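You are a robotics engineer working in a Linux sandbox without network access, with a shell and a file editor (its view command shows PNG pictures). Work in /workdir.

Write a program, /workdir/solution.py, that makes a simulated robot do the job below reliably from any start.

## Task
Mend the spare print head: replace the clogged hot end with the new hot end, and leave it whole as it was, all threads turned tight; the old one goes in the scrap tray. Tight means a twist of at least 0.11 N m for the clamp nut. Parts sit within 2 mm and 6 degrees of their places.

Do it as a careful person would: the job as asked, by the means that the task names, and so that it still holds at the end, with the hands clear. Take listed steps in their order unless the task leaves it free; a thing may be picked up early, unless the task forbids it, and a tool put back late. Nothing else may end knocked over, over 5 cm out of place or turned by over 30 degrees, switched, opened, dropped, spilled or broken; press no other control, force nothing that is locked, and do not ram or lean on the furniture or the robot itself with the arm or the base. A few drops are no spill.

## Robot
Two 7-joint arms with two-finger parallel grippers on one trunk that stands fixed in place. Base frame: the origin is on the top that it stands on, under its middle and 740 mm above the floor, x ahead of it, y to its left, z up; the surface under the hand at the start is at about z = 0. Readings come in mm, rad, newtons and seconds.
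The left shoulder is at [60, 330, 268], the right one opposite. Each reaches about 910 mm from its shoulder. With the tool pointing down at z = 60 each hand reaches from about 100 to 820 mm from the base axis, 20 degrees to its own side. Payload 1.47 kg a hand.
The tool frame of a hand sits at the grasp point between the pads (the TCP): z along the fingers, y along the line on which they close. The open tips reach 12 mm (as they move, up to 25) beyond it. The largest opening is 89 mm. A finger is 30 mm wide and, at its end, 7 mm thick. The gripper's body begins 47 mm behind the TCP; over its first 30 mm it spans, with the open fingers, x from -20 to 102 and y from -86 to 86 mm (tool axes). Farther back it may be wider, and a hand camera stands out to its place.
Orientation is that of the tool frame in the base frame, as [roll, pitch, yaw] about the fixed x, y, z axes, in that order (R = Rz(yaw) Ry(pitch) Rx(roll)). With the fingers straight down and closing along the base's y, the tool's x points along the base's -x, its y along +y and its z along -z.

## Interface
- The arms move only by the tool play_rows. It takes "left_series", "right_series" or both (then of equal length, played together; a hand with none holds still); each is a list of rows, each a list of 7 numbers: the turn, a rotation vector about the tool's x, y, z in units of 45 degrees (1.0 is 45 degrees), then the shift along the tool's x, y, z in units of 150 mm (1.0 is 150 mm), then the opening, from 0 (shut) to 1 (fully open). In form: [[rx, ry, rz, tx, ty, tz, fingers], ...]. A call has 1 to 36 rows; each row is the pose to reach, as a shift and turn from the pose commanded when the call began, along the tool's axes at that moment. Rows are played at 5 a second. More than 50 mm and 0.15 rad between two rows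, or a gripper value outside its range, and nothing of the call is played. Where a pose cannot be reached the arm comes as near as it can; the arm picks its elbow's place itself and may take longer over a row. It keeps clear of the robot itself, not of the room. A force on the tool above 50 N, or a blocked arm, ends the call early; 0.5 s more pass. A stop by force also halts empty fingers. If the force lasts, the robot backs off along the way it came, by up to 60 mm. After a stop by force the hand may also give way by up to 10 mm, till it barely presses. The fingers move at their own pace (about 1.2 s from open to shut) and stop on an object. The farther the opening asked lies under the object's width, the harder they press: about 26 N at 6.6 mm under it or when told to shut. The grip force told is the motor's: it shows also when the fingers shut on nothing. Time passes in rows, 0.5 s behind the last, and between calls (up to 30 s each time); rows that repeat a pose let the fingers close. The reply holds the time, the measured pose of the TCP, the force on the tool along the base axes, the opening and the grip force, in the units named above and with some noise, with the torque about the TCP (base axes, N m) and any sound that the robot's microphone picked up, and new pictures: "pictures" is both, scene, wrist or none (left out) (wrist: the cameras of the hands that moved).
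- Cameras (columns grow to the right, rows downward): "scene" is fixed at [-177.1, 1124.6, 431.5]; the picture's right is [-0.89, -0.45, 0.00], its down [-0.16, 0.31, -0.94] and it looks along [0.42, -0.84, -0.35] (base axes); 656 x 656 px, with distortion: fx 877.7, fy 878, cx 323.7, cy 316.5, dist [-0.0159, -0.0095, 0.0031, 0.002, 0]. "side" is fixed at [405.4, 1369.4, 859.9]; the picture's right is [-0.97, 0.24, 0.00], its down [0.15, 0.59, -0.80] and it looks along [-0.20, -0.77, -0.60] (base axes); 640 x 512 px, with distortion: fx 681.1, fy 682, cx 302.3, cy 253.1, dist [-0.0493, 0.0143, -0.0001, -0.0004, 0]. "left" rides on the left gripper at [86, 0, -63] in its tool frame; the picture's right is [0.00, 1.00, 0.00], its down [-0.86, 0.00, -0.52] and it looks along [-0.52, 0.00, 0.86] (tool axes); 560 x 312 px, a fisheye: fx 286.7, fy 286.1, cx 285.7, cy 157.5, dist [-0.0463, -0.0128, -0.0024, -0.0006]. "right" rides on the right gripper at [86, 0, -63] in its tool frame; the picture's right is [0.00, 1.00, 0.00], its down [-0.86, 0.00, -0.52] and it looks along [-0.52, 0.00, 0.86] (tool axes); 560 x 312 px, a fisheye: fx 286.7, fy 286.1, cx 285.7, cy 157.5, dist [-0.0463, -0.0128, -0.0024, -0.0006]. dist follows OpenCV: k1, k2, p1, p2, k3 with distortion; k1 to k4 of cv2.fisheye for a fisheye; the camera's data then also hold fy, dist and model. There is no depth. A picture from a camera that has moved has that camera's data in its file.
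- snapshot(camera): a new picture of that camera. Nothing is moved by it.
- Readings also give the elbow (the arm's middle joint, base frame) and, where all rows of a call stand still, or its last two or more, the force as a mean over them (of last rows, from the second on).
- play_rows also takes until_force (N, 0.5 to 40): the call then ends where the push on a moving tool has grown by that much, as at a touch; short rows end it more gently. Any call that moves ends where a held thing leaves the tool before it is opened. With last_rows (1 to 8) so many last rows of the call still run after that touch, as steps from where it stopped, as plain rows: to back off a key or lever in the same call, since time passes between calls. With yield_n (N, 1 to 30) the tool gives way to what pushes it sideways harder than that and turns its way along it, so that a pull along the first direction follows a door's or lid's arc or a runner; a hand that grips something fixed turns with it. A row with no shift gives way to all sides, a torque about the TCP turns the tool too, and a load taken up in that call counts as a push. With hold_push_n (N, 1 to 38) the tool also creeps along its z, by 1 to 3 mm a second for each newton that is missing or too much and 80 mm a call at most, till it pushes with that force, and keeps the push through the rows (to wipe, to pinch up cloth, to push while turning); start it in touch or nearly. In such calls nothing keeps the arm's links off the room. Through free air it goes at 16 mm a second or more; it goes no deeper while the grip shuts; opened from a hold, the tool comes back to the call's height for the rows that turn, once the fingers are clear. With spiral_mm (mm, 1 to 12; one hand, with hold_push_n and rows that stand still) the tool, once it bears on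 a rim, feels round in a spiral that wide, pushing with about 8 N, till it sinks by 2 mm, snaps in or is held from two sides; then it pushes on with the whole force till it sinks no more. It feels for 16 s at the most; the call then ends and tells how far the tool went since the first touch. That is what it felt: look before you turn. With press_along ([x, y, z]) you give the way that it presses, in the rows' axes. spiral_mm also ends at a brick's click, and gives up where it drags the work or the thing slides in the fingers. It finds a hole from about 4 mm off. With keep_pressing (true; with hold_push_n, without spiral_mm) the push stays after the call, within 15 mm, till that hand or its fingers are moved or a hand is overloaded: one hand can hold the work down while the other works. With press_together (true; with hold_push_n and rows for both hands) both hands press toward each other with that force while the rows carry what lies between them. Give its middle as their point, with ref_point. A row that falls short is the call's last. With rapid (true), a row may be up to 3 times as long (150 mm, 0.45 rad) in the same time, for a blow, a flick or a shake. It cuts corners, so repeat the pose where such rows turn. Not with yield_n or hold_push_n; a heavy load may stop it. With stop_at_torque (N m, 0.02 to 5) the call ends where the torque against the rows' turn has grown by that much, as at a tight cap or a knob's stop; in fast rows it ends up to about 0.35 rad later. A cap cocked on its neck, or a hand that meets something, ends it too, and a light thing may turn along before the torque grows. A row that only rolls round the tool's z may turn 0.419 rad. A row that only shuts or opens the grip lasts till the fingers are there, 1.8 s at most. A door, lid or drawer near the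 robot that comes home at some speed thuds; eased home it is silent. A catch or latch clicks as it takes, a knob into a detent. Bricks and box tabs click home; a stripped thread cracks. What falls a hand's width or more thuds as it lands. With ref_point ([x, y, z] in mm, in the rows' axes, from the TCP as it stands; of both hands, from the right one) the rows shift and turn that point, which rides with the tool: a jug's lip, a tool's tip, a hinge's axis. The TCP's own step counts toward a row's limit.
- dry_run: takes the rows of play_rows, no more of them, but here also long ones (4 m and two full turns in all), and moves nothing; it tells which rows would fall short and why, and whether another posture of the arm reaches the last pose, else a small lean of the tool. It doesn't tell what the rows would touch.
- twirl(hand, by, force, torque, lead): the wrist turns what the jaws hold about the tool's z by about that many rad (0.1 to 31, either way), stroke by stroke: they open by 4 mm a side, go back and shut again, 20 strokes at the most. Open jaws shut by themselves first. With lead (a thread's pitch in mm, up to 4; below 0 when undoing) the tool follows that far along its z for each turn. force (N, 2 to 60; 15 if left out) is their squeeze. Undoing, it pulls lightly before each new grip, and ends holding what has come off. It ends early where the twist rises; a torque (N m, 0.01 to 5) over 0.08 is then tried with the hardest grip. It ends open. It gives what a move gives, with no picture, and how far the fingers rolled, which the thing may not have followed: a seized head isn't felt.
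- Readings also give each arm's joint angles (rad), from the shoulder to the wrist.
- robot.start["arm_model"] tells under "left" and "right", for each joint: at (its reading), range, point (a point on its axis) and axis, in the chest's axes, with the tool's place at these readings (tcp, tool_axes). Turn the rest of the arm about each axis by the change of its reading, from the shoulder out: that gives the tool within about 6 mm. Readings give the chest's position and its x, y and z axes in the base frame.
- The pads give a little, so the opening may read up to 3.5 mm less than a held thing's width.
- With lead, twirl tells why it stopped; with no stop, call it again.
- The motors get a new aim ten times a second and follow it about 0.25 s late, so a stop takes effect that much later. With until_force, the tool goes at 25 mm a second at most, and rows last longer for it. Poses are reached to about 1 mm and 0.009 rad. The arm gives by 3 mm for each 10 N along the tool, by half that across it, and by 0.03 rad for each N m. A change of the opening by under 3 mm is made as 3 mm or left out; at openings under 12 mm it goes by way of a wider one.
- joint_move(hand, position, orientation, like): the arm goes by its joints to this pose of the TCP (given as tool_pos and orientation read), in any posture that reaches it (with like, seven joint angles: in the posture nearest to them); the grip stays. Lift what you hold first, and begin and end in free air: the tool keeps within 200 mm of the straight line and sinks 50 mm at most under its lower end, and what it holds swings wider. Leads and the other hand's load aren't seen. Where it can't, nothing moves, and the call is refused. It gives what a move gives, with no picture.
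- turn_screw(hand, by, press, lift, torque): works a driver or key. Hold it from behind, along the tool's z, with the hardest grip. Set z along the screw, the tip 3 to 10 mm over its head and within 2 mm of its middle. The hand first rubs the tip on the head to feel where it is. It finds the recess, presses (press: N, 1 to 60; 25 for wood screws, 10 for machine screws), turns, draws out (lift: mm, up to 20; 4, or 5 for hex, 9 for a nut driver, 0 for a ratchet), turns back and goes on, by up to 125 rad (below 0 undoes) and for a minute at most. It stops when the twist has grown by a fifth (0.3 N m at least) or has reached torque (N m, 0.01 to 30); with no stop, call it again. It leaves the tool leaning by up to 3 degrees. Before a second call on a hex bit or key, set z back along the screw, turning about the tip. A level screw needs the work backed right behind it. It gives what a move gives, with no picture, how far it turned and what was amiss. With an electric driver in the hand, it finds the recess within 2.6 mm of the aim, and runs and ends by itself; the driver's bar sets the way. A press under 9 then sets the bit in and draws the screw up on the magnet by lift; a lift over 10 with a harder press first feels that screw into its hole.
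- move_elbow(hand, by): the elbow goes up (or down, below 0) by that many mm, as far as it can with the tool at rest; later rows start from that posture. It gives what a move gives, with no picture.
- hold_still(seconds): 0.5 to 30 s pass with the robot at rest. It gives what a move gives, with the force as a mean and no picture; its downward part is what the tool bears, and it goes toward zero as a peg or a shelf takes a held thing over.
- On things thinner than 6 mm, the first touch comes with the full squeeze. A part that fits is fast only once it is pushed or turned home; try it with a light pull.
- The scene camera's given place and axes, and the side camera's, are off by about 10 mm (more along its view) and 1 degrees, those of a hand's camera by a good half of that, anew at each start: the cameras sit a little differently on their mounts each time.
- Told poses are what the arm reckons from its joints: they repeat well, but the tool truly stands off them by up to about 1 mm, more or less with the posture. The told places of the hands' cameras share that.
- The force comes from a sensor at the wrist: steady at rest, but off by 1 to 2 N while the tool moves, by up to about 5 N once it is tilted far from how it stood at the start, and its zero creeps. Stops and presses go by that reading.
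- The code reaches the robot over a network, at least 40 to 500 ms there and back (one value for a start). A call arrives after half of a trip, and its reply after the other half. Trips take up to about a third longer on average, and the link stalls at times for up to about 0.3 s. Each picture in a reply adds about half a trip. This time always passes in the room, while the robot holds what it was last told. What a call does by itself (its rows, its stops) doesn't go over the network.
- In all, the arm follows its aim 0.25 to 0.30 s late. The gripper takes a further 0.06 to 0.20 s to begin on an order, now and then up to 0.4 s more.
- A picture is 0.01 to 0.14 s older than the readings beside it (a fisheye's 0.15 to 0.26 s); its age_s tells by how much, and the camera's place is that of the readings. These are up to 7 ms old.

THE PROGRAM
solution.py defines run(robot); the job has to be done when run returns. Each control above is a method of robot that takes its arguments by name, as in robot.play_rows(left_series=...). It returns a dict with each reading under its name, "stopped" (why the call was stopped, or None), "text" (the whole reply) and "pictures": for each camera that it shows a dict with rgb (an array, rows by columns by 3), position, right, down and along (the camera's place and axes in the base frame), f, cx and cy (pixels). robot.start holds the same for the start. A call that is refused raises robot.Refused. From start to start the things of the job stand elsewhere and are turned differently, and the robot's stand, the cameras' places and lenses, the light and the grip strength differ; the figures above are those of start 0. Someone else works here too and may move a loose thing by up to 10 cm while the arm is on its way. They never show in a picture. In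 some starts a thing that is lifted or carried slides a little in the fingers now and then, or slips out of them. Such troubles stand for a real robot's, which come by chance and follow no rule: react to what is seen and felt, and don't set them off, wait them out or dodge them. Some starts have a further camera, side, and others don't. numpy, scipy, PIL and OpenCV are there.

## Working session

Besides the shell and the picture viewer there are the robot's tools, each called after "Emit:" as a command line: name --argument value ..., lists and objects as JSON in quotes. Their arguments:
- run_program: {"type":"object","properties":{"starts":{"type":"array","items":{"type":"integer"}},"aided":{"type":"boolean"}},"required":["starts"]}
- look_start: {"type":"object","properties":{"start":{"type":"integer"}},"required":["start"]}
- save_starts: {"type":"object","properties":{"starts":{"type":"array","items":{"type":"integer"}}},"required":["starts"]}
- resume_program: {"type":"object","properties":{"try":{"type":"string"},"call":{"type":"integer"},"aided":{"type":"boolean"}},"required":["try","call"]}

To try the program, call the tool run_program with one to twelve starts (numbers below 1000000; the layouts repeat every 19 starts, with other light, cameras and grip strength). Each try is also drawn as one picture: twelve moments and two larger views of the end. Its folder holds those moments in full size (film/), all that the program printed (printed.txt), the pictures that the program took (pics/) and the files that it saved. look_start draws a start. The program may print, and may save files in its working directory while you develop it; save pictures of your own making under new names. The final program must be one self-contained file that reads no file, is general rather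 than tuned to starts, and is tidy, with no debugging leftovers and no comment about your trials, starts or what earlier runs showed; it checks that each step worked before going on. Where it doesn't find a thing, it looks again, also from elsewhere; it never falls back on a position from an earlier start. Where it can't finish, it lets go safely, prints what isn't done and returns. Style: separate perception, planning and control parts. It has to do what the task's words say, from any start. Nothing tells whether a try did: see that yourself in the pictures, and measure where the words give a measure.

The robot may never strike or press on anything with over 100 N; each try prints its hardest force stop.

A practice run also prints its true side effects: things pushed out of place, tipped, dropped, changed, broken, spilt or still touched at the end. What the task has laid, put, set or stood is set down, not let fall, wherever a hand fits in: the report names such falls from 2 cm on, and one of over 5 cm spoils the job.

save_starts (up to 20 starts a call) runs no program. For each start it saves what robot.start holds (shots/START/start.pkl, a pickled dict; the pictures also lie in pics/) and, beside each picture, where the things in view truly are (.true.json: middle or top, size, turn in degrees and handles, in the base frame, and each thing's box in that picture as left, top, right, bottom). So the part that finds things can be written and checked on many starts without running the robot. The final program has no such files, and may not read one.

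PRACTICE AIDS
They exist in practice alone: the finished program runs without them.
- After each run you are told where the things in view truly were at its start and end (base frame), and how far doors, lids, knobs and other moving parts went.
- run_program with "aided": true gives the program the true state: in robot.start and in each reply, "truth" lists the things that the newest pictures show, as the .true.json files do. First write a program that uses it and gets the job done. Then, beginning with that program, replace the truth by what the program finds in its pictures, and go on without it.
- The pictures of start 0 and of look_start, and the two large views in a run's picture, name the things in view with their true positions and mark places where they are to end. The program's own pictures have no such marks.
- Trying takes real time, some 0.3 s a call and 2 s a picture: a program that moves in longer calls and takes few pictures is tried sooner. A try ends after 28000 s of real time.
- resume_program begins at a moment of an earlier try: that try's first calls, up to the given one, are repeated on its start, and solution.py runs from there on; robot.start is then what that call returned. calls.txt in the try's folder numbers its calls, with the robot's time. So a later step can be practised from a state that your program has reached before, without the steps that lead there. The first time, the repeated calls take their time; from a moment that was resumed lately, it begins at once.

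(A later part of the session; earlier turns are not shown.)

```bash
cd /workdir && python3 - <<'E'
import pickle,numpy as np
D=pickle.load(open('/workdir/runs/039_start1009/pics.pkl','rb'))
for i,p in enumerate(D['pics']):
    t=[t for t in p['truth'] or [] if t['name']=='clogged hot end']
    if i>=26 and t: print(i,p['tool'][:3,3].round(),t[0])
print(D['leaflets'])
E
cat dev/show.py; grep -n "^  confirm\|^  travel" runs/039_start1009/log.txt | sed -n 8,70p | cut -c1-200
```

```text
26 [ 544. -202.  244.] {'name': 'clogged hot end', 'centre': [643.0, -264.0, 14.0], 'size': [22.0, 67.0, 22.0], 'yaw': -64.0, 'tilt': 83, 'foot_top_z': [2.0, 26.0]}
27 [180. -42. 119.] {'name': 'clogged hot end', 'centre': [643.0, -264.0, 14.0], 'size': [22.0, 67.0, 22.0], 'yaw': -64.0, 'tilt': 83, 'foot_top_z': [2.0, 26.0]}
28 [104. -39. 216.] {'name': 'clogged hot end', 'centre': [643.0, -264.0, 14.0], 'size': [22.0, 67.0, 22.0], 'yaw': -64.0, 'tilt': 83, 'foot_top_z': [2.0, 26.0]}
29 [230. -54. 205.] {'name': 'clogged hot end', 'centre': [643.0, -264.0, 14.0], 'size': [22.0, 67.0, 22.0], 'yaw': -64.0, 'tilt': 83, 'foot_top_z': [2.0, 26.0]}
30 [ 71. -46. 119.] {'name': 'clogged hot end', 'centre': [643.0, -264.0, 14.0], 'size': [22.0, 67.0, 22.0], 'yaw': -64.0, 'tilt': 83, 'foot_top_z': [2.0, 26.0]}
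31 [ 66. -13. 204.] {'name': 'clogged hot end', 'centre': [643.0, -264.0, 14.0], 'size': [22.0, 67.0, 22.0], 'yaw': -64.0, 'tilt': 83, 'foot_top_z': [2.0, 26.0]}
32 [ 44. -43. 216.] {'name': 'clogged hot end', 'centre': [643.0, -264.0, 14.0], 'size': [22.0, 67.0, 22.0], 'yaw': -64.0, 'tilt': 83, 'foot_top_z': [2.0, 26.0]}
33 [ 375. -308.  243.] {'name': 'clogged hot end', 'centre': [643.0, -264.0, 14.0], 'size': [22.0, 67.0, 22.0], 'yaw': -64.0, 'tilt': 83, 'foot_top_z': [2.0, 26.0]}
34 [ 265. -122.  119.] {'name': 'clogged hot end', 'centre': [643.0, -264.0, 14.0], 'size': [22.0, 67.0, 22.0], 'yaw': -64.0, 'tilt': 83, 'foot_top_z': [2.0, 26.0]}
35 [245. -61. 204.] {'name': 'clogged hot end', 'centre': [643.0, -264.0, 14.0], 'size': [22.0, 67.0, 22.0], 'yaw': -64.0, 'tilt': 83, 'foot_top_z': [2.0, 26.0]}
36 [197. -85. 205.] {'name': 'clogged hot end', 'centre': [643.0, -264.0, 14.0], 'size': [22.0, 67.0, 22.0], 'yaw': -64.0, 'tilt': 83, 'foot_top_z': [2.0, 26.0]}
37 [ 212. -600.  119.] {'name': 'clogged hot end', 'centre': [643.0, -264.0, 14.0], 'size': [22.0, 67.0, 22.0], 'yaw': -64.0, 'tilt': 83, 'foot_top_z': [2.0, 26.0]}
38 [ 164. -522.  205.] {'name': 'clogged hot end', 'centre': [643.0, -264.0, 14.0], 'size': [22.0, 67.0, 22.0], 'yaw': -64.0, 'tilt': 83, 'foot_top_z': [2.0, 26.0]}
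39 [ 176. -598.  214.] {'name': 'clogged hot end', 'centre': [643.0, -264.0, 14.0], 'size': [22.0, 67.0, 22.0], 'yaw': -64.0, 'tilt': 83, 'foot_top_z': [2.0, 26.0]}
40 [  29. -198.  204.] {'name': 'clogged hot end', 'centre': [643.0, -264.0, 14.0], 'size': [22.0, 67.0, 22.0], 'yaw': -64.0, 'tilt': 83, 'foot_top_z': [2.0, 26.0]}
41 [-105. -248.  205.] {'name': 'clogged hot end', 'centre': [643.0, -264.0, 14.0], 'size': [22.0, 67.0, 22.0], 'yaw': -64.0, 'tilt': 83, 'foot_top_z': [2.0, 26.0]}
42 [ 670. -204.  353.] {'name': 'clogged hot end', 'centre': [643.0, -264.0, 14.0], 'size': [22.0, 67.0, 22.0], 'yaw': -64.0, 'tilt': 83, 'foot_top_z': [2.0, 26.0]}
43 [ 222. -160.  119.] {'name': 'clogged hot end', 'centre': [643.0, -264.0, 14.0], 'size': [22.0, 67.0, 22.0], 'yaw': -64.0, 'tilt': 83, 'foot_top_z': [2.0, 26.0]}
44 [ 217. -125.  205.] {'name': 'clogged hot end', 'centre': [643.0, -264.0, 14.0], 'size': [22.0, 67.0, 22.0], 'yaw': -64.0, 'tilt': 83, 'foot_top_z': [2.0, 26.0]}
45 [ 143. -174.  204.] {'name': 'clogged hot end', 'centre': [643.0, -264.0, 14.0], 'size': [22.0, 67.0, 22.0], 'yaw': -64.0, 'tilt': 83, 'foot_top_z': [2.0, 26.0]}
46 [  99. -142.  120.] {'name': 'clogged hot end', 'centre': [643.0, -264.0, 14.0], 'size': [22.0, 67.0, 22.0], 'yaw': -64.0, 'tilt': 83, 'foot_top_z': [2.0, 26.0]}
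47 [  26. -148.  216.] {'name': 'clogged hot end', 'centre': [643.0, -264.0, 14.0], 'size': [22.0, 67.0, 22.0], 'yaw': -64.0, 'tilt': 83, 'foot_top_z': [2.0, 26.0]}
48 [  13. -143.  205.] {'name': 'clogged hot end', 'centre': [643.0, -264.0, 14.0], 'size': [22.0, 67.0, 22.0], 'yaw': -64.0, 'tilt': 83, 'foot_top_z': [2.0, 26.0]}
49 [214. -66. 119.] {'name': 'clogged hot end', 'centre': [643.0, -264.0, 14.0], 'size': [22.0, 67.0, 22.0], 'yaw': -64.0, 'tilt': 83, 'foot_top_z': [2.0, 26.0]}
50 [105. -92. 205.] {'name': 'clogged hot end', 'centre': [643.0, -264.0, 14.0], 'size': [22.0, 67.0, 22.0], 'yaw': -64.0, 'tilt': 83, 'foot_top_z': [2.0, 26.0]}
51 [210. -37. 205.] {'name': 'clogged hot end', 'centre': [643.0, -264.0, 14.0], 'size': [22.0, 67.0, 22.0], 'yaw': -64.0, 'tilt': 83, 'foot_top_z': [2.0, 26.0]}
52 [ 544. -354.  243.] {'name': 'clogged hot end', 'centre': [643.0, -264.0, 14.0], 'size': [22.0, 67.0, 22.0], 'yaw': -64.0, 'tilt': 83, 'foot_top_z': [2.0, 26.0]}
53 [ 176. -195.  120.] {'name': 'clogged hot end', 'centre': [643.0, -264.0, 14.0], 'size': [22.0, 67.0, 22.0], 'yaw': -64.0, 'tilt': 83, 'foot_top_z': [2.0, 26.0]}
54 [ 140. -172.  214.] {'name': 'clogged hot end', 'centre': [643.0, -264.0, 14.0], 'size': [22.0, 67.0, 22.0], 'yaw': -64.0, 'tilt': 83, 'foot_top_z': [2.0, 26.0]}
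55 [ 123. -176.  204.] {'name': 'clogged hot end', 'centre': [643.0, -264.0, 14.0], 'size': [22.0, 67.0, 22.0], 'yaw': -64.0, 'tilt': 83, 'foot_top_z': [2.0, 26.0]}
56 [ 266. -650.  119.] {'name': 'clogged hot end', 'centre': [643.0, -264.0, 14.0], 'size': [22.0, 67.0, 22.0], 'yaw': -64.0, 'tilt': 83, 'foot_top_z': [2.0, 26.0]}
57 [ 218. -572.  205.] {'name': 'clogged hot end', 'centre': [643.0, -264.0, 14.0], 'size': [22.0, 67.0, 22.0], 'yaw': -64.0, 'tilt': 83, 'foot_top_z': [2.0, 26.0]}
58 [ 230. -649.  214.] {'name': 'clogged hot end', 'centre': [643.0, -264.0, 14.0], 'size': [22.0, 67.0, 22.0], 'yaw': -64.0, 'tilt': 83, 'foot_top_z': [2.0, 26.0]}
59 [ 180. -569.  118.] {'name': 'clogged hot end', 'centre': [643.0, -264.0, 14.0], 'size': [22.0, 67.0, 22.0], 'yaw': -64.0, 'tilt': 83, 'foot_top_z': [2.0, 26.0]}
60 [ 132. -491.  204.] {'name': 'clogged hot end', 'centre': [643.0, -264.0, 14.0], 'size': [22.0, 67.0, 22.0], 'yaw': -64.0, 'tilt': 83, 'foot_top_z': [2.0, 26.0]}
61 [ 212. -600.  204.] {'name': 'clogged hot end', 'centre': [643.0, -264.0, 14.0], 'size': [22.0, 67.0, 22.0], 'yaw': -64.0, 'tilt': 83, 'foot_top_z': [2.0, 26.0]}
62 [503. -37. 353.] {'name': 'clogged hot end', 'centre': [643.0, -264.0, 14.0], 'size': [22.0, 67.0, 22.0], 'yaw': -64.0, 'tilt': 83, 'foot_top_z': [2.0, 26.0]}
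63 [  97. -103.  120.] {'name': 'clogged hot end', 'centre': [643.0, -264.0, 14.0], 'size': [22.0, 67.0, 22.0], 'yaw': -64.0, 'tilt': 83, 'foot_top_z': [2.0, 26.0]}
64 [  7. -93. 216.] {'name': 'clogged hot end', 'centre': [643.0, -264.0, 14.0], 'size': [22.0, 67.0, 22.0], 'yaw': -64.0, 'tilt': 83, 'foot_top_z': [2.0, 26.0]}
65 [ 73. -73. 205.] {'name': 'clogged hot end', 'centre': [643.0, -264.0, 14.0], 'size': [22.0, 67.0, 22.0], 'yaw': -64.0, 'tilt': 83, 'foot_top_z': [2.0, 26.0]}
66 [ 142. -145.  120.] {'name': 'clogged hot end', 'centre': [643.0, -264.0, 14.0], 'size': [22.0, 67.0, 22.0], 'yaw': -64.0, 'tilt': 83, 'foot_top_z': [2.0, 26.0]}
67 [ 68. -63. 204.] {'name': 'clogged hot end', 'centre': [643.0, -264.0, 14.0], 'size': [22.0, 67.0, 22.0], 'yaw': -64.0, 'tilt': 83, 'foot_top_z': [2.0, 26.0]}
68 [ 184. -181.  204.] {'name': 'clogged hot end', 'centre': [643.0, -264.0, 14.0], 'size': [22.0, 67.0, 22.0], 'yaw': -64.0, 'tilt': 83, 'foot_top_z': [2.0, 26.0]}
69 [ 28. -62. 119.] {'name': 'clogged hot end', 'centre': [643.0, -264.0, 14.0], 'size': [22.0, 67.0, 22.0], 'yaw': -64.0, 'tilt': 83, 'foot_top_z': [2.0, 26.0]}
70 [ 23. -62. 205.] {'name': 'clogged hot end', 'centre': [643.0, -264.0, 14.0], 'size': [22.0, 67.0, 22.0], 'yaw': -64.0, 'tilt': 83, 'foot_top_z': [2.0, 26.0]}
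71 [ 10. -57. 215.] {'name': 'clogged hot end', 'centre': [643.0, -264.0, 14.0], 'size': [22.0, 67.0, 22.0], 'yaw': -64.0, 'tilt': 83, 'foot_top_z': [2.0, 26.0]}
72 [ 338. -103.  243.] {'name': 'clogged hot end', 'centre': [643.0, -264.0, 14.0], 'size': [22.0, 67.0, 22.0], 'yaw': -64.0, 'tilt': 83, 'foot_top_z': [2.0, 26.0]}
73 [ 414. -438.  243.] {'name': 'clogged hot end', 'centre': [643.0, -264.0, 14.0], 'size': [22.0, 67.0, 22.0], 'yaw': -64.0, 'tilt': 83, 'foot_top_z': [2.0, 26.0]}
74 [ 262. -103.  119.] {'name': 'clogged hot end', 'centre': [643.0, -264.0, 14.0], 'size': [22.0, 67.0, 22.0], 'yaw': -64.0, 'tilt': 83, 'foot_top_z': [2.0, 26.0]}
75 [146. -34. 205.] {'name': 'clogged hot end', 'centre': [643.0, -264.0, 14.0], 'size': [22.0, 67.0, 22.0], 'yaw': -64.0, 'tilt': 83, 'foot_top_z': [2.0, 26.0]}
76 [ 211. -153.  216.] {'name': 'clogged hot end', 'centre': [643.0, -264.0, 14.0], 'size': [22.0, 67.0, 22.0], 'yaw': -64.0, 'tilt': 83, 'foot_top_z': [2.0, 26.0]}
77 [ 166. -169.  120.] {'name': 'clogged hot end', 'centre': [643.0, -264.0, 14.0], 'size': [22.0, 67.0, 22.0], 'yaw': -64.0, 'tilt': 83, 'foot_top_z': [2.0, 26.0]}
78 [  76. -160.  216.] {'name': 'clogged hot end', 'centre': [643.0, -264.0, 14.0], 'size': [22.0, 67.0, 22.0], 'yaw': -64.0, 'tilt': 83, 'foot_top_z': [2.0, 26.0]}
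79 [ 142. -139.  205.] {'name': 'clogged hot end', 'centre': [643.0, -264.0, 14.0], 'size': [22.0, 67.0, 22.0], 'yaw': -64.0, 'tilt': 83, 'foot_top_z': [2.0, 26.0]}
80 [128. -60. 119.] {'name': 'clogged hot end', 'centre': [643.0, -264.0, 14.0], 'size': [22.0, 67.0, 22.0], 'yaw': -64.0, 'tilt': 83, 'foot_top_z': [2.0, 26.0]}
81 [123. -25. 205.] {'name': 'clogged hot end', 'centre': [643.0, -264.0, 14.0], 'size': [22.0, 67.0, 22.0], 'yaw': -64.0, 'tilt': 83, 'foot_top_z': [2.0, 26.0]}
82 [ 93. -98. 216.] {'name': 'clogged hot end', 'centre': [643.0, -264.0, 14.0], 'size': [22.0, 67.0, 22.0], 'yaw': -64.0, 'tilt': 83, 'foot_top_z': [2.0, 26.0]}
83 [ 693. -490.  243.] {'name': 'clogged hot end', 'centre': [643.0, -264.0, 14.0], 'size': [22.0, 67.0, 22.0], 'yaw': -64.0, 'tilt': 83, 'foot_top_z': [2.0, 26.0]}
84 [ 219. -226.  243.] {'name': 'clogged hot end', 'centre': [643.0, -264.0, 14.0], 'size': [22.0, 67.0, 22.0], 'yaw': -64.0, 'tilt': 83, 'foot_top_z': [2.0, 26.0]}
85 [ 100. -116.  120.] {'name': 'clogged hot end', 'centre': [643.0, -264.0, 14.0], 'size': [22.0, 67.0, 22.0], 'yaw': -64.0, 'tilt': 83, 'foot_top_z': [2.0, 26.0]}
86 [  26. -122.  216.] {'name': 'clogged hot end', 'centre': [643.0, -264.0, 14.0], 'size': [22.0, 67.0, 22.0], 'yaw': -64.0, 'tilt': 83, 'foot_top_z': [2.0, 26.0]}
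87 [  12. -118.  205.] {'name': 'clogged hot end', 'centre': [643.0, -264.0, 14.0], 'size': [22.0, 67.0, 22.0], 'yaw': -64.0, 'tilt': 83, 'foot_top_z': [2.0, 26.0]}
88 [122. -89. 119.] {'name': 'clogged hot end', 'centre': [643.0, -264.0, 14.0], 'size': [22.0, 67.0, 22.0], 'yaw': -64.0, 'tilt': 83, 'foot_top_z': [2.0, 26.0]}
89 [  12. -114.  204.] {'name': 'clogged hot end', 'centre': [643.0, -264.0, 14.0], 'size': [22.0, 67.0, 22.0], 'yaw': -64.0, 'tilt': 83, 'foot_top_z': [2.0, 26.0]}
90 [119. -60. 204.] {'name': 'clogged hot end', 'centre': [643.0, -264.0, 14.0], 'size': [22.0, 67.0, 22.0], 'yaw': -64.0, 'tilt': 83, 'foot_top_z': [2.0, 26.0]}
91 [214.  10. 119.] {'name': 'clogged hot end', 'centre': [643.0, -264.0, 14.0], 'size': [22.0, 67.0, 22.0], 'yaw': -64.0, 'tilt': 83, 'foot_top_z': [2.0, 26.0]}
92 [165. -32. 205.] {'name': 'clogged hot end', 'centre': [643.0, -264.0, 14.0], 'size': [22.0, 67.0, 22.0], 'yaw': -64.0, 'tilt': 83, 'foot_top_z': [2.0, 26.0]}
93 [195.  -3. 215.] {'name': 'clogged hot end', 'centre': [643.0, -264.0, 14.0], 'size': [22.0, 67.0, 22.0], 'yaw': -64.0, 'tilt': 83, 'foot_top_z': [2.0, 26.0]}
94 [ 251. -410.  243.] {'name': 'clogged hot end', 'centre': [643.0, -264.0, 14.0], 'size': [22.0, 67.0, 22.0], 'yaw': -64.0, 'tilt': 83, 'foot_top_z': [2.0, 26.0]}
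95 [ 240. -133.  120.] {'name': 'clogged hot end', 'centre': [643.0, -264.0, 14.0], 'size': [22.0, 67.0, 22.0], 'yaw': -64.0, 'tilt': 83, 'foot_top_z': [2.0, 26.0]}
96 [ 244. -134.  204.] {'name': 'clogged hot end', 'centre': [643.0, -264.0, 14.0], 'size': [22.0, 67.0, 22.0], 'yaw': -64.0, 'tilt': 83, 'foot_top_z': [2.0, 26.0]}
97 [265. -89. 205.] {'name': 'clogged hot end', 'centre': [643.0, -264.0, 14.0], 'size': [22.0, 67.0, 22.0], 'yaw': -64.0, 'tilt': 83, 'foot_top_z': [2.0, 26.0]}
98 [292. -23. 205.] {'name': 'clogged hot end', 'centre': [643.0, -264.0, 14.0], 'size': [22.0, 67.0, 22.0], 'yaw': -64.0, 'tilt': 83, 'foot_top_z': [2.0, 26.0]}
99 [296. -23. 216.] {'name': 'clogged hot end', 'centre': [643.0, -264.0, 14.0], 'size': [22.0, 67.0, 22.0], 'yaw': -64.0, 'tilt': 83, 'foot_top_z': [2.0, 26.0]}
100 [ 393. -123.  204.] {'name': 'clogged hot end', 'centre': [643.0, -264.0, 14.0], 'size': [22.0, 67.0, 22.0], 'yaw': -64.0, 'tilt': 83, 'foot_top_z': [2.0, 26.0]}
101 [ 173. -109.  120.] {'name': 'clogged hot end', 'centre': [643.0, -264.0, 14.0], 'size': [22.0, 67.0, 22.0], 'yaw': -64.0, 'tilt': 83, 'foot_top_z': [2.0, 26.0]}
102 [160. -50. 205.] {'name': 'clogged hot end', 'centre': [643.0, -264.0, 14.0], 'size': [22.0, 67.0, 22.0], 'yaw': -64.0, 'tilt': 83, 'foot_top_z': [2.0, 26.0]}
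103 [ 129. -107.  214.] {'name': 'clogged hot end', 'centre': [643.0, -264.0, 14.0], 'size': [22.0, 67.0, 22.0], 'yaw': -64.0, 'tilt': 83, 'foot_top_z': [2.0, 26.0]}
104 [380.  84. 353.] {'name': 'clogged hot end', 'centre': [643.0, -264.0, 14.0], 'size': [22.0, 67.0, 22.0], 'yaw': -64.0, 'tilt': 83, 'foot_top_z': [2.0, 26.0]}
105 [ 60.   1. 205.] {'name': 'clogged hot end', 'centre': [643.0, -264.0, 14.0], 'size': [22.0, 67.0, 22.0], 'yaw': -64.0, 'tilt': 83, 'foot_top_z': [2.0, 26.0]}
106 [ -4.  88. 204.] {'name': 'clogged hot end', 'centre': [643.0, -264.0, 14.0], 'size': [22.0, 67.0, 22.0], 'yaw': -64.0, 'tilt': 83, 'foot_top_z': [2.0, 26.0]}
107 [ 51.   4. 205.] {'name': 'clogged hot end', 'centre': [643.0, -264.0, 14.0], 'size': [22.0, 67.0, 22.0], 'yaw': -64.0, 'tilt': 83, 'foot_top_z': [2.0, 26.0]}
108 [ -35. -183.  120.] {'name': 'clogged hot end', 'centre': [643.0, -264.0, 14.0], 'size': [22.0, 67.0, 22.0], 'yaw': -64.0, 'tilt': 83, 'foot_top_z': [2.0, 26.0]}
109 [ -32. -135.  205.] {'name': 'clogged hot end', 'centre': [643.0, -264.0, 14.0], 'size': [22.0, 67.0, 22.0], 'yaw': -64.0, 'tilt': 83, 'foot_top_z': [2.0, 26.0]}
110 [ -80. -159.  204.] {'name': 'clogged hot end', 'centre': [643.0, -264.0, 14.0], 'size': [22.0, 67.0, 22.0], 'yaw': -64.0, 'tilt': 83, 'foot_top_z': [2.0, 26.0]}
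111 [-122. -261.  119.] {'name': 'clogged hot end', 'centre': [643.0, -264.0, 14.0], 'size': [22.0, 67.0, 22.0], 'yaw': -64.0, 'tilt': 83, 'foot_top_z': [2.0, 26.0]}
112 [-128. -226.  204.] {'name': 'clogged hot end', 'centre': [643.0, -264.0, 14.0], 'size': [22.0, 67.0, 22.0], 'yaw': -64.0, 'tilt': 83, 'foot_top_z': [2.0, 26.0]}
113 [-141. -240.  204.] {'name': 'clogged hot end', 'centre': [643.0, -264.0, 14.0], 'size': [22.0, 67.0, 22.0], 'yaw': -64.0, 'tilt': 83, 'foot_top_z': [2.0, 26.0]}
114 [ 437. -620.  349.] {'name': 'clogged hot end', 'centre': [643.0, -264.0, 14.0], 'size': [22.0, 67.0, 22.0], 'yaw': -64.0, 'tilt': 83, 'foot_top_z': [2.0, 26.0]}
115 [245. -76. 120.] {'name': 'clogged hot end', 'centre': [643.0, -264.0, 14.0], 'size': [22.0, 67.0, 22.0], 'yaw': -64.0, 'tilt': 83, 'foot_top_z': [2.0, 26.0]}
116 [181. -40. 216.] {'name': 'clogged hot end', 'centre': [643.0, -264.0, 14.0], 'size': [22.0, 67.0, 22.0], 'yaw': -64.0, 'tilt': 83, 'foot_top_z': [2.0, 26.0]}
117 [175. -39. 205.] {'name': 'clogged hot end', 'centre': [643.0, -264.0, 14.0], 'size': [22.0, 67.0, 22.0], 'yaw': -64.0, 'tilt': 83, 'foot_top_z': [2.0, 26.0]}
118 [306. -79. 118.] {'name': 'clogged hot end', 'centre': [643.0, -264.0, 14.0], 'size': [22.0, 67.0, 22.0], 'yaw': -64.0, 'tilt': 83, 'foot_top_z': [2.0, 26.0]}
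119 [240. -43. 216.] {'name': 'clogged hot end', 'centre': [643.0, -264.0, 14.0], 'size': [22.0, 67.0, 22.0], 'yaw': -64.0, 'tilt': 83, 'foot_top_z': [2.0, 26.0]}
120 [312. -85. 215.] {'name': 'clogged hot end', 'centre': [643.0, -264.0, 14.0], 'size': [22.0, 67.0, 22.0], 'yaw': -64.0, 'tilt': 83, 'foot_top_z': [2.0, 26.0]}
121 [242. -15. 119.] {'name': 'clogged hot end', 'centre': [643.0, -264.0, 14.0], 'size': [22.0, 67.0, 22.0], 'yaw': -64.0, 'tilt': 83, 'foot_top_z': [2.0, 26.0]}
122 [159. -57. 205.] {'name': 'clogged hot end', 'centre': [643.0, -264.0, 14.0], 'size': [22.0, 67.0, 22.0], 'yaw': -64.0, 'tilt': 83, 'foot_top_z': [2.0, 26.0]}
123 [231. -30. 216.] {'name': 'clogged hot end', 'centre': [643.0, -264.0, 14.0], 'size': [22.0, 67.0, 22.0], 'yaw': -64.0, 'tilt': 83, 'foot_top_z': [2.0, 26.0]}
124 [207. -20. 243.] {'name': 'clogged hot end', 'centre': [643.0, -264.0, 14.0], 'size': [22.0, 67.0, 22.0], 'yaw': -64.0, 'tilt': 83, 'foot_top_z': [2.0, 26.0]}
125 [ 128. -212.  204.] {'name': 'clogged hot end', 'centre': [643.0, -264.0, 14.0], 'size': [22.0, 67.0, 22.0], 'yaw': -64.0, 'tilt': 83, 'foot_top_z': [2.0, 26.0]}
126 [ -32. -219.  204.] {'name': 'clogged hot end', 'centre': [643.0, -264.0, 14.0], 'size': [22.0, 67.0, 22.0], 'yaw': -64.0, 'tilt': 83, 'foot_top_z': [2.0, 26.0]}
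127 [ -78. -262.  204.] {'name': 'clogged hot end', 'centre': [643.0, -264.0, 14.0], 'size': [22.0, 67.0, 22.0], 'yaw': -64.0, 'tilt': 83, 'foot_top_z': [2.0, 26.0]}
128 [ 36. -68. 119.] {'name': 'clogged hot end', 'centre': [643.0, -264.0, 14.0], 'size': [22.0, 67.0, 22.0], 'yaw': -64.0, 'tilt': 83, 'foot_top_z': [2.0, 26.0]}
129 [  5. -92. 205.] {'name': 'clogged hot end', 'centre': [643.0, -264.0, 14.0], 'size': [22.0, 67.0, 22.0], 'yaw': -64.0, 'tilt': 83, 'foot_top_z': [2.0, 26.0]}
130 [ -43. -116.  204.] {'name': 'clogged hot end', 'centre': [643.0, -264.0, 14.0], 'size': [22.0, 67.0, 22.0], 'yaw': -64.0, 'tilt': 83, 'foot_top_z': [2.0, 26.0]}
131 [ 292. -555.  243.] {'name': 'clogged hot end', 'centre': [643.0, -264.0, 14.0], 'size': [22.0, 67.0, 22.0], 'yaw': -64.0, 'tilt': 83, 'foot_top_z': [2.0, 26.0]}
132 [ 172. -248.  204.] {'name': 'clogged hot end', 'centre': [643.0, -264.0, 14.0], 'size': [22.0, 67.0, 22.0], 'yaw': -64.0, 'tilt': 83, 'foot_top_z': [2.0, 26.0]}
133 [  13. -203.  205.] {'name': 'clogged hot end', 'centre': [643.0, -264.0, 14.0], 'size': [22.0, 67.0, 22.0], 'yaw': -64.0, 'tilt': 83, 'foot_top_z': [2.0, 26.0]}
134 [ -91. -286.  205.] {'name': 'clogged hot end', 'centre': [643.0, -264.0, 14.0], 'size': [22.0, 67.0, 22.0], 'yaw': -64.0, 'tilt': 83, 'foot_top_z': [2.0, 26.0]}
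135 [ -96. -270.  214.] {'name': 'clogged hot end', 'centre': [643.0, -264.0, 14.0], 'size': [22.0, 67.0, 22.0], 'yaw': -64.0, 'tilt': 83, 'foot_top_z': [2.0, 26.0]}
136 [ -66. -323.  214.] {'name': 'clogged hot end', 'centre': [643.0, -264.0, 14.0], 'size': [22.0, 67.0, 22.0], 'yaw': -64.0, 'tilt': 83, 'foot_top_z': [2.0, 26.0]}
137 [ 618. -660.  354.] {'name': 'clogged hot end', 'centre': [643.0, -264.0, 14.0], 'size': [22.0, 67.0, 22.0], 'yaw': -64.0, 'tilt': 83, 'foot_top_z': [2.0, 26.0]}
138 [  79. -110.  244.] {'name': 'clogged hot end', 'centre': [643.0, -264.0, 14.0], 'size': [22.0, 67.0, 22.0], 'yaw': -64.0, 'tilt': 83, 'foot_top_z': [2.0, 26.0]}
139 [ 269. -139.  119.] {'name': 'clogged hot end', 'centre': [643.0, -264.0, 14.0], 'size': [22.0, 67.0, 22.0], 'yaw': -64.0, 'tilt': 83, 'foot_top_z': [2.0, 26.0]}
140 [222. -61. 205.] {'name': 'clogged hot end', 'centre': [643.0, -264.0, 14.0], 'size': [22.0, 67.0, 22.0], 'yaw': -64.0, 'tilt': 83, 'foot_top_z': [2.0, 26.0]}
141 [ 174. -135.  205.] {'name': 'clogged hot end', 'centre': [643.0, -264.0, 14.0], 'size': [22.0, 67.0, 22.0], 'yaw': -64.0, 'tilt': 83, 'foot_top_z': [2.0, 26.0]}
142 [ 153. -173.  120.] {'name': 'clogged hot end', 'centre': [643.0, -264.0, 14.0], 'size': [22.0, 67.0, 22.0], 'yaw': -64.0, 'tilt': 83, 'foot_top_z': [2.0, 26.0]}
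143 [  19. -126.  205.] {'name': 'clogged hot end', 'centre': [643.0, -264.0, 14.0], 'size': [22.0, 67.0, 22.0], 'yaw': -64.0, 'tilt': 83, 'foot_top_z': [2.0, 26.0]}
144 [ 160. -149.  205.] {'name': 'clogged hot end', 'centre': [643.0, -264.0, 14.0], 'size': [22.0, 67.0, 22.0], 'yaw': -64.0, 'tilt': 83, 'foot_top_z': [2.0, 26.0]}
145 [ -89. -270.  205.] {'name': 'clogged hot end', 'centre': [643.0, -264.0, 14.0], 'size': [22.0, 67.0, 22.0], 'yaw': -64.0, 'tilt': 83, 'foot_top_z': [2.0, 26.0]}
[array([[ 7.13350749e-01, -7.00807184e-01, -1.59842377e-07,
         2.82987361e+02],
       [ 7.00807184e-01,  7.13350749e-01, -1.19730166e-07,
        -7.57846913e+01],
       [ 1.97931439e-07, -2.66090827e-08,  1.00000000e+00,
         1.73212093e-05],
       [ 0.00000000e+00,  0.00000000e+00,  0.00000000e+00,
         1.00000000e+00]]), array([[ 7.07883106e-01, -7.06329603e-01, -1.76806189e-07,
         6.80498480e+02],
       [ 7.06329603e-01,  7.07883106e-01,  1.88100978e-08,
        -4.92502467e+02],
       [ 1.11871985e-07, -1.38198796e-07,  1.00000000e+00,
         4.38071800e-06],
       [ 0.00000000e+00,  0.00000000e+00,  0.00000000e+00,
         1.00000000e+00]])]
exec(open('/workdir/dev/lib.py').read())
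def load_run(d):
    D=pickle.load(open(f'/workdir/runs/{d}/pics.pkl' if '_' in d else glob.glob(f'/workdir/runs/{d}*/pics.pkl')[0],'rb')); st=D['start']; P=[]
    for l in D['pics']:
        cam=Camera(st['pictures'][l['side']],tool_of(st,l['side'])) if not P or P[-1].l['side']!=l['side'] else __import__('copy').copy(P[-1].camera)
        cam.calibrated=not np.allclose(l['mount'],Camera(st['pictures'][l['side']],tool_of(st,l['side'])).mount) if not P or P[-1].l['side']!=l['side'] or not np.allclose(l['mount'],cam.mount) else cam.calibrated
        cam.mount=l['mount']; p=Picture(cam,cv2.imdecode(l['jpg'],1),l['tool'],l['width']); p.l=l; P.append(p)
    return P,D
if __name__=='__main__' and sys.argv[0].endswith('show.py'):
    P,D=load_run(sys.argv[1]); ims=[]
    for k in sys.argv[2:]:
        im=bgr(P[int(k)]).copy(); cv2.putText(im,k,(5,20),0,.6,(0,255,255),2); ims.append(im)
    sheet(ims,min(3,len(ims)))
12:  travel [12] !! OutOfReach('no clear posture for the arm')
13:  travel [12] !! OutOfReach('no clear posture for the arm')
14:  travel [12] !! OutOfReach('no clear posture for the arm')
15:  travel [12] !! OutOfReach('no clear posture for the arm')
16:  travel [12] !! OutOfReach('no clear posture for the arm')
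20:  travel [96] -> 41 q [-0.52, -1.04, 0.67, 1.91, 0.65, 2.06, 1.77]
270:  travel [24] -> 1 q [2.38, 0.13, -2.18, 2.14, 0.24, 0.84, -0.45]
272:  confirm clogged_end [(168.54 -66.28 10.80 | 0.0 0.0 150.0),(281.77 173.34 10.80 | 0.0 0.0 162.1),(12.67 -20.49 10.80 | 0.0 0.0 -35.7)] -> False 
319:  travel [24] -> 10 q [1.94, -1.6, -0.82, 2.42, -1.18, 2.24, 2.31]
324:  confirm clogged_end [(198.54 -107.42 10.80 | 0.0 0.0 -20.7),(144.34 -590.09 10.80 | 0.0 0.0 -32.9),(-23.46 -264.20 10.80 | 0.0 0.0 -8.6)] -> False 
386:  travel [24] !! OutOfReach('no clear posture for the arm')
387:  travel [24] -> 14 q [2.33, -1.26, -1.18, 1.41, -1.14, 1.51, -0.3]
393:  confirm clogged_end [(170.86 -185.69 10.80 | 0.0 0.0 27.1),(68.14 -159.43 10.80 | 0.0 0.0 135.0),(176.90 -70.24 10.80 | 0.0 0.0 -15.0)] -> False 
449:  travel [24] -> 3 q [1.99, -1.65, -0.99, 1.82, -1.28, 1.99, -0.8]
452:  confirm clogged_end [(154.39 -193.79 10.80 | 0.0 0.0 -137.9),(198.90 -641.06 10.80 | 0.0 0.0 -32.9),(137.99 -582.52 10.80 | 0.0 0.0 128.6)] -> False 
512:  travel [24] !! OutOfReach('no clear posture for the arm')
513:  travel [24] -> 15 q [1.71, 0.71, -1.82, 1.72, 1.17, 1.68, -1.68]
516:  confirm clogged_end [(69.95 -100.83 10.80 | 0.0 0.0 -141.4),(83.12 -158.48 10.80 | 0.0 0.0 27.1),(9.17 -38.80 10.80 | 0.0 0.0 -158.6)] -> False 
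593:  travel [24] -> 1 q [2.05, -1.22, -0.92, 2.49, -1.06, 1.51, 1.02]
596:  confirm clogged_end [] -> False 
597:  travel [24] -> 19 q [1.4, -0.2, -1.43, 2.01, -0.43, 1.62, 2.72]
602:  confirm clogged_end [(205.01 -95.58 10.80 | 0.0 0.0 -68.6),(139.85 -187.45 10.80 | 0.0 0.0 144.3),(107.44 -86.14 10.80 | 0.0 0.0 147.1)] -> False 
654:  travel [24] -> 1 q [2.06, -1.33, -1.33, 1.29, -1.32, 1.62, -0.25]
659:  confirm clogged_end [] -> False 
660:  travel [24] -> 19 q [2.17, -1.51, -0.96, 2.39, -0.55, 2.15, -1.9]
665:  confirm clogged_end [(68.10 -108.85 10.80 | 0.0 0.0 -135.0),(85.32 -103.20 10.80 | 0.0 0.0 17.9),(206.96 30.73 10.80 | 0.0 0.0 -135.0)] -> False 
720:  travel [24] -> 18 q [1.73, 0.91, -2.25, 2.44, 0.29, 1.75, 2.26]
732:  confirm clogged_end [(223.22 -102.99 10.80 | 0.0 0.0 -122.9),(309.64 -73.68 10.80 | 0.0 0.0 66.4),(120.56 -88.47 10.80 | 0.0 0.0 -60.0)] -> False 
797:  travel [24] !! OutOfReach('no clear posture for the arm')
798:  travel [24] -> 15 q [2.53, -1.01, -1.16, 1.92, -0.86, 1.21, -0.1]
806:  confirm clogged_end [(-17.13 37.45 10.80 | 0.0 0.0 -173.6),(-68.96 -203.82 10.80 | 0.0 0.0 66.4),(-169.83 -266.62 10.80 | 0.0 0.0 -45.0)] -> False 
860:  travel [24] !! OutOfReach('no clear posture for the arm')
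861:  travel [24] -> 7 q [1.52, -0.22, -1.92, 1.57, -0.4, 1.65, 2.23]
870:  confirm clogged_end [(204.26 -81.96 10.80 | 0.0 0.0 126.4),(289.78 -53.27 10.80 | 0.0 0.0 -102.1),(213.62 -1.18 10.80 | 0.0 0.0 -53.6)] -> False 
927:  travel [24] -> 16 q [2.02, -1.13, -0.97, 2.63, -0.58, 1.02, -0.59]
929:  confirm clogged_end [(42.03 -278.51 10.80 | 0.0 0.0 23.6),(19.52 -299.57 10.80 | 0.0 0.0 -117.1),(-17.15 -51.54 10.80 | 0.0 0.0 2.9)] -> False 
971:  travel [24] -> 2 q [1.28, 0.64, -2.38, 2.38, 0.61, 1.47, -2.43]
982:  confirm clogged_end [(91.36 -291.88 10.80 | 0.0 0.0 144.3),(-82.51 -314.86 10.80 | 0.0 0.0 -20.7)] -> False 
1020:  travel [24] !! OutOfReach('no clear posture for the arm')
1021:  travel [24] -> 23 q [1.71, -0.38, -2.06, 1.6, -0.48, 0.88, 0.28]
1031:  confirm clogged_end [] -> False 
1032:  travel [24] -> 11 q [1.87, -0.8, -0.13, 2.63, -0.28, 1.48, 2.35]
1039:  confirm clogged_end [(229.45 -126.61 10.80 | 0.0 0.0 -135.0),(97.73 -165.15 10.80 | 0.0 0.0 -47.9),(-15.94 -326.36 10.80 | 0.0 0.0 9.3)] -> False 
1082:  travel [24] !! OutOfReach('no clear way for the arm')
1102:  travel [24] !! OutOfReach('no clear posture for the arm')
1103:  travel [24] !! OutOfReach('no clear way for the arm')
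1104:  travel [24] !! OutOfReach('no clear way for the arm')
1105:  travel [24] !! OutOfReach('no clear way for the arm')
1106:  travel [24] !! OutOfReach('no clear posture for the arm')
1107:  travel [24] !! OutOfReach('no clear way for the arm')
1108:  travel [24] !! OutOfReach('no clear way for the arm')
1109:  travel [24] !! OutOfReach('no clear way for the arm')
1110:  travel [24] !! OutOfReach('no clear way for the arm')
```

View /workdir/runs/039_start1009/film.png

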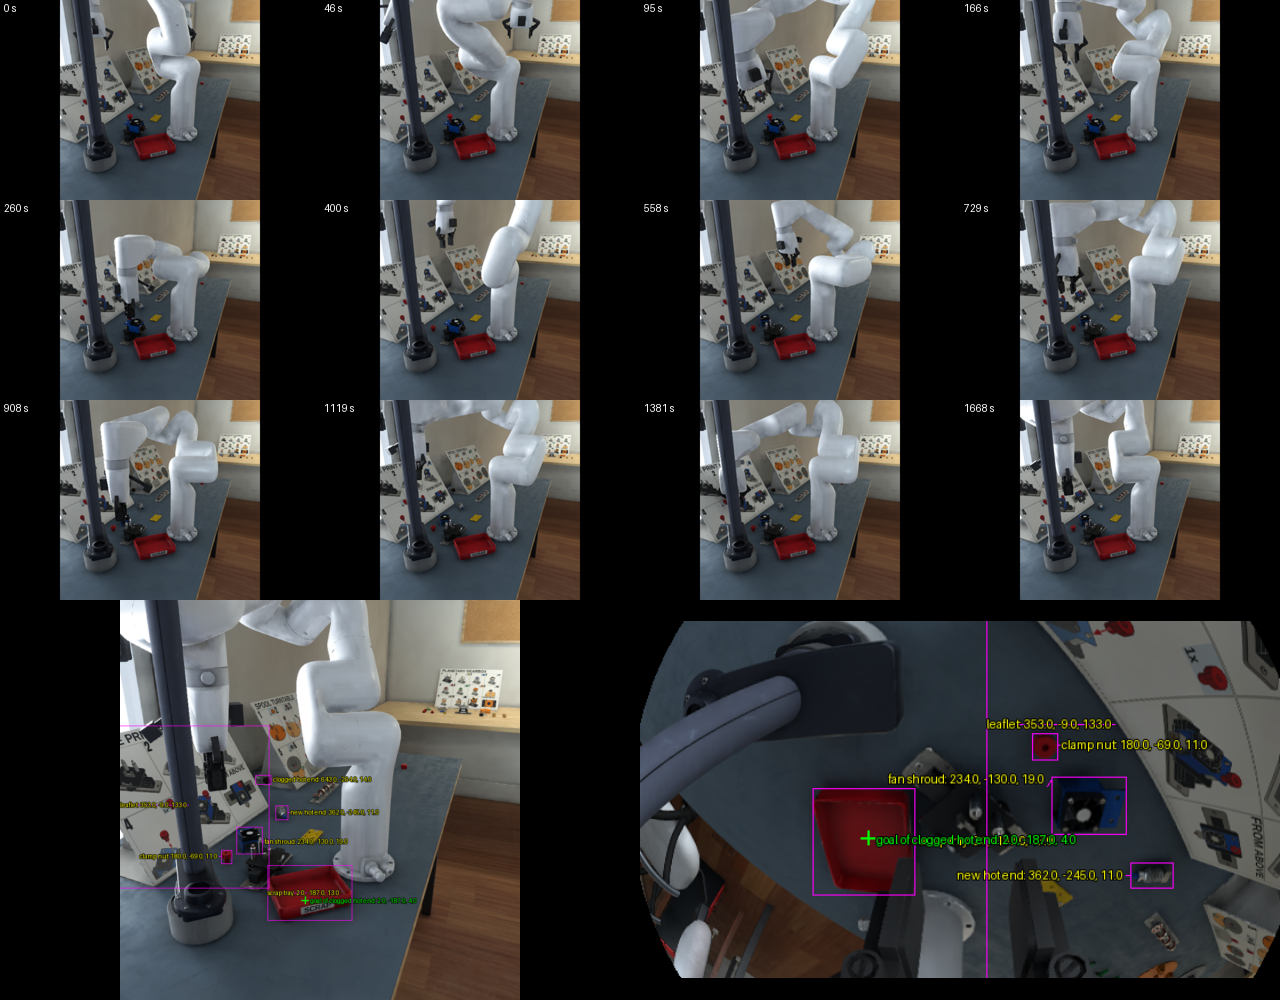

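```bash
cd /workdir; ls; ls src dev; wc -l src/*.py; cat build.sh; ls runs | tail -30
```

```text
build.sh
dev
pics
runs
shots
solution.py
src
start0
tools_list.py
v
dev:
base.py
bl.py
bm.py
cam.py
cand.py
dims.pkl
dims.py
e1.py
e2.py
e3.py
e4.py
e5.py
e6.py
e7.py
e8.py
e9.py
ed.py
exp_torque.py
feas.py
fin.py
final_036.py
hook.py
hot.py
kin.py
last_solution.py
leaf.py
lg.sh
lib.py
maps.pkl
mkscenes.py
mount9.pkl
ov.py
p1.py
p2.py
p3.py
p4.py
p45.py
p5.py
rect.py
reg.pkl
reg.py
s1.py
scenes.pkl
show.py
sim.py
solution_hook.py
soot.py
src_024
st.py
sum.py
t1.py
t10.py
t11.py
t12.py
t13.py
t14.py
t15.py
t16.py
t17.py
t18.py
t19.py
t2.py
t20.py
t21.py
t22.py
t23.py
t24.py
t25.py
t26.py
t3.py
t4.py
t5.py
t6.py
t7.py
t8.py
t9.py
tr.py
tumble.py

src:
a_head.py
b0_cam.py
b1_model.py
b2_fit.py
b3_map.py
b4_find.py
b5_things.py
c0_plan.py
c1_scene.py
d0_arm.py
e_job.py
   127 src/a_head.py
   124 src/b0_cam.py
   121 src/b1_model.py
   101 src/b2_fit.py
   108 src/b3_map.py
   104 src/b4_find.py
   133 src/b5_things.py
   300 src/c0_plan.py
   314 src/c1_scene.py
   125 src/d0_arm.py
   531 src/e_job.py
  2088 total
#!/bin/sh
# ./build.sh [final]
cd /workdir; cat src/*.py > solution.py
[ "$1" = final ] || cat dev/hook.py $1 >> solution.py
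python3 -c "exec(open('/workdir/solution.py').read())"
030_start219
030_start220
035_start221
035_start222
035_start223
035_start224
035_start225
035_start226
035_start227
035_start228
035_start229
035_start230
035_start231
035_start232
036_start1000
036_start1001
036_start1002
036_start1003
036_start1004
036_start1005
036_start1006
036_start1007
036_start1008
036_start1009
036_start1010
036_start1011
037_start1009
038_start1009
039_start1009
039_start1028
```

```bash
cd /workdir; cat src/b4_find.py
```

```text
class Kind:
    """A kind of thing: its shape, its paints (the first leads) and the size of the blot that it makes in a picture.

    It stands with its frame at a height over the bench, looks the same so often in a full turn (symmetry),
    and may be round about one of its axes (axle).
    """

    def __init__(self, model, paints, blot, height=0, symmetry=1, axle=None):
        self.model, self.paints, self.blot, self.height, self.symmetry = model, paints, blot, height, symmetry
        self.centre, self.paint = model.corners.mean(0), next(iter(paints))
        self.spins = [shift()] if axle is None else [turn(angle, axle) for angle in compass(24)]

    def likeness(self, picture, at, reach=0):
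        """How well the paints match, up to 1, at the best place within reach (pixels) of a pose; and that pose."""
        corner, masks = self.model.draw(picture, at)
        size = np.array(next(iter(masks.values())).shape[::-1])
        if size.max() > 700:
            return 0.0, at
        response = np.zeros((2 * reach + 1, 2 * reach + 1), np.float32)
        for paint, weight in self.paints.items():
            inside = masks[paint]
            around = (cv2.dilate(inside.astype(np.uint8), np.ones((9, 9))) > 0) & ~inside
            template = (inside / (inside.sum() + 1) - around / (around.sum() + 1)).astype(np.float32)
            move = np.c_[np.eye(2), reach - corner]
            window = cv2.warpAffine(picture.paints[paint], move, tuple((size + 2 * reach).tolist()))
            response += weight / 2 * cv2.matchTemplate(window, template, cv2.TM_CCORR)
        _, score, _, best = cv2.minMaxLoc(response)
        middle = apply(at, self.centre)
        moved = picture.on_level(picture.pixels(middle) + best - reach, middle[2])
        return score, pose(moved - middle) @ at

    def candidates(self, picture, allowed):
        """Scores and poses of what may be this thing standing on the bench, at points that are allowed."""
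        height = self.height + self.centre[2]
        rows, columns = np.indices((300, 300)) - 150
        cell = (picture.eye[2, 3] - height) / 100
        grid = np.dstack([picture.eye[0, 3] + cell * rows, picture.eye[1, 3] + cell * columns, 0 * rows + height])
        paint = picture.sample(np.maximum(picture.paints[self.paint], 0), grid)
        blots = ndimage.gaussian_filter(paint, self.blot / cell) - ndimage.gaussian_filter(paint, 2.5 * self.blot / cell)
        peaks = (blots > 0.12) & (blots == ndimage.maximum_filter(blots, int(4 * self.blot / cell) + 3))
        seeds = grid[peaks][np.argsort(-blots[peaks])]
        found = []
        for seed in seeds[allowed(seeds, picture)][:8]:
            reach = int(35 * picture.camera.focal[0] / norm(seed - picture.eye[:3, 3]))
            _, at = likeliest(self.likeness(picture, flat(*seed, yaw) @ shift(*-self.centre), reach)
                              for yaw in np.arange(0, 2 * np.pi / self.symmetry, np.pi / 12))
            found.append(self.refined(picture, at))
        return found

    def turned(self, at, R):
        """A pose turned about the thing's middle."""
        middle = apply(at, self.centre)
        return pose(middle - R @ middle, R) @ at

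    def refined(self, picture, at):
        """The best match within a few pixels and degrees of a pose."""
        return likeliest(self.likeness(picture, self.turned(at, R), 5) for R in rot(2, np.arange(-3, 4) * 0.05))

    def triangulated(self, pictures, at, reach):
        """The match that several pictures agree on, within reach (pixels) of a pose."""
        middle, weight, pull = apply(at, self.centre), 0.01 * np.eye(3), np.zeros(3)
        for picture in pictures:
            score, seen = self.likeness(picture, at, reach)
            ray = apply(seen, self.centre) - picture.eye[:3, 3]
            across = score ** 2 * (np.eye(3) - np.outer(ray, ray) / (ray @ ray))
            weight, pull = weight + across, pull + across @ (picture.eye[:3, 3] - middle)
        at = pose(np.linalg.solve(weight, pull)) @ at
        return np.mean([self.likeness(picture, at, 1)[0] for picture in pictures]), at

    def any_way_up(self, pictures, guess, doubt):
        """The poses near a guess, turned any way, that match several pictures best and are least in doubt."""
        def match(at, R, reach):
            score, at = self.triangulated(pictures, self.turned(at, R), reach)
            return score - doubt(at), at

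        turns = [np.eye(3), *Rotation.random(200 if len(self.spins) > 1 else 900, 0).as_matrix()]
        _, found = likeliest(match(guess, R, 70) for R in turns[:40])
        guess = pose(apply(found - guess, self.centre)) @ guess
        matches = [match(guess, R, 24) for R in turns]
        for count, step in ((12, 0.25), (10, 0.16), (8, 0.1), (6, 0.06)):
            nudges = [np.eye(3)] + [rot(axis, way * step) for axis in range(3) for way in (1, -1)]
            matches = [likeliest(match(at, R, 6) for R in nudges) for _, at in ranked(matches)[:count]]
        return [at for _, at in matches]

    def nearest(self, at, other):
        """The shift and turn from one pose to another, leaving out a spin that makes no odds."""
        return min((untwist(inv(at) @ other @ spin) for spin in self.spins), key=lambda gap: norm(gap[3:]))


def ranked(matches):
    return sorted(matches, key=lambda match: -match[0])


def likeliest(matches):
    return max(matches, key=lambda match: match[0])


HEADS = Kind(HEAD, {'blue': 0.45, 'red': 0.35, 'black': 0.2}, 12)
TRAYS = Kind(TRAY, {'red': 1.0}, 35, symmetry=2)
HOT_ENDS = Kind(HOT_END, {'metal': 0.7, 'blue': 0.3}, 9, height=10.8, axle=0)
SHROUDS = Kind(SHROUD, {'blue': 0.7, 'black': 0.3}, 12)
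NUTS = Kind(NUT, {'red': 1.0}, 7, symmetry=360, axle=2)
```

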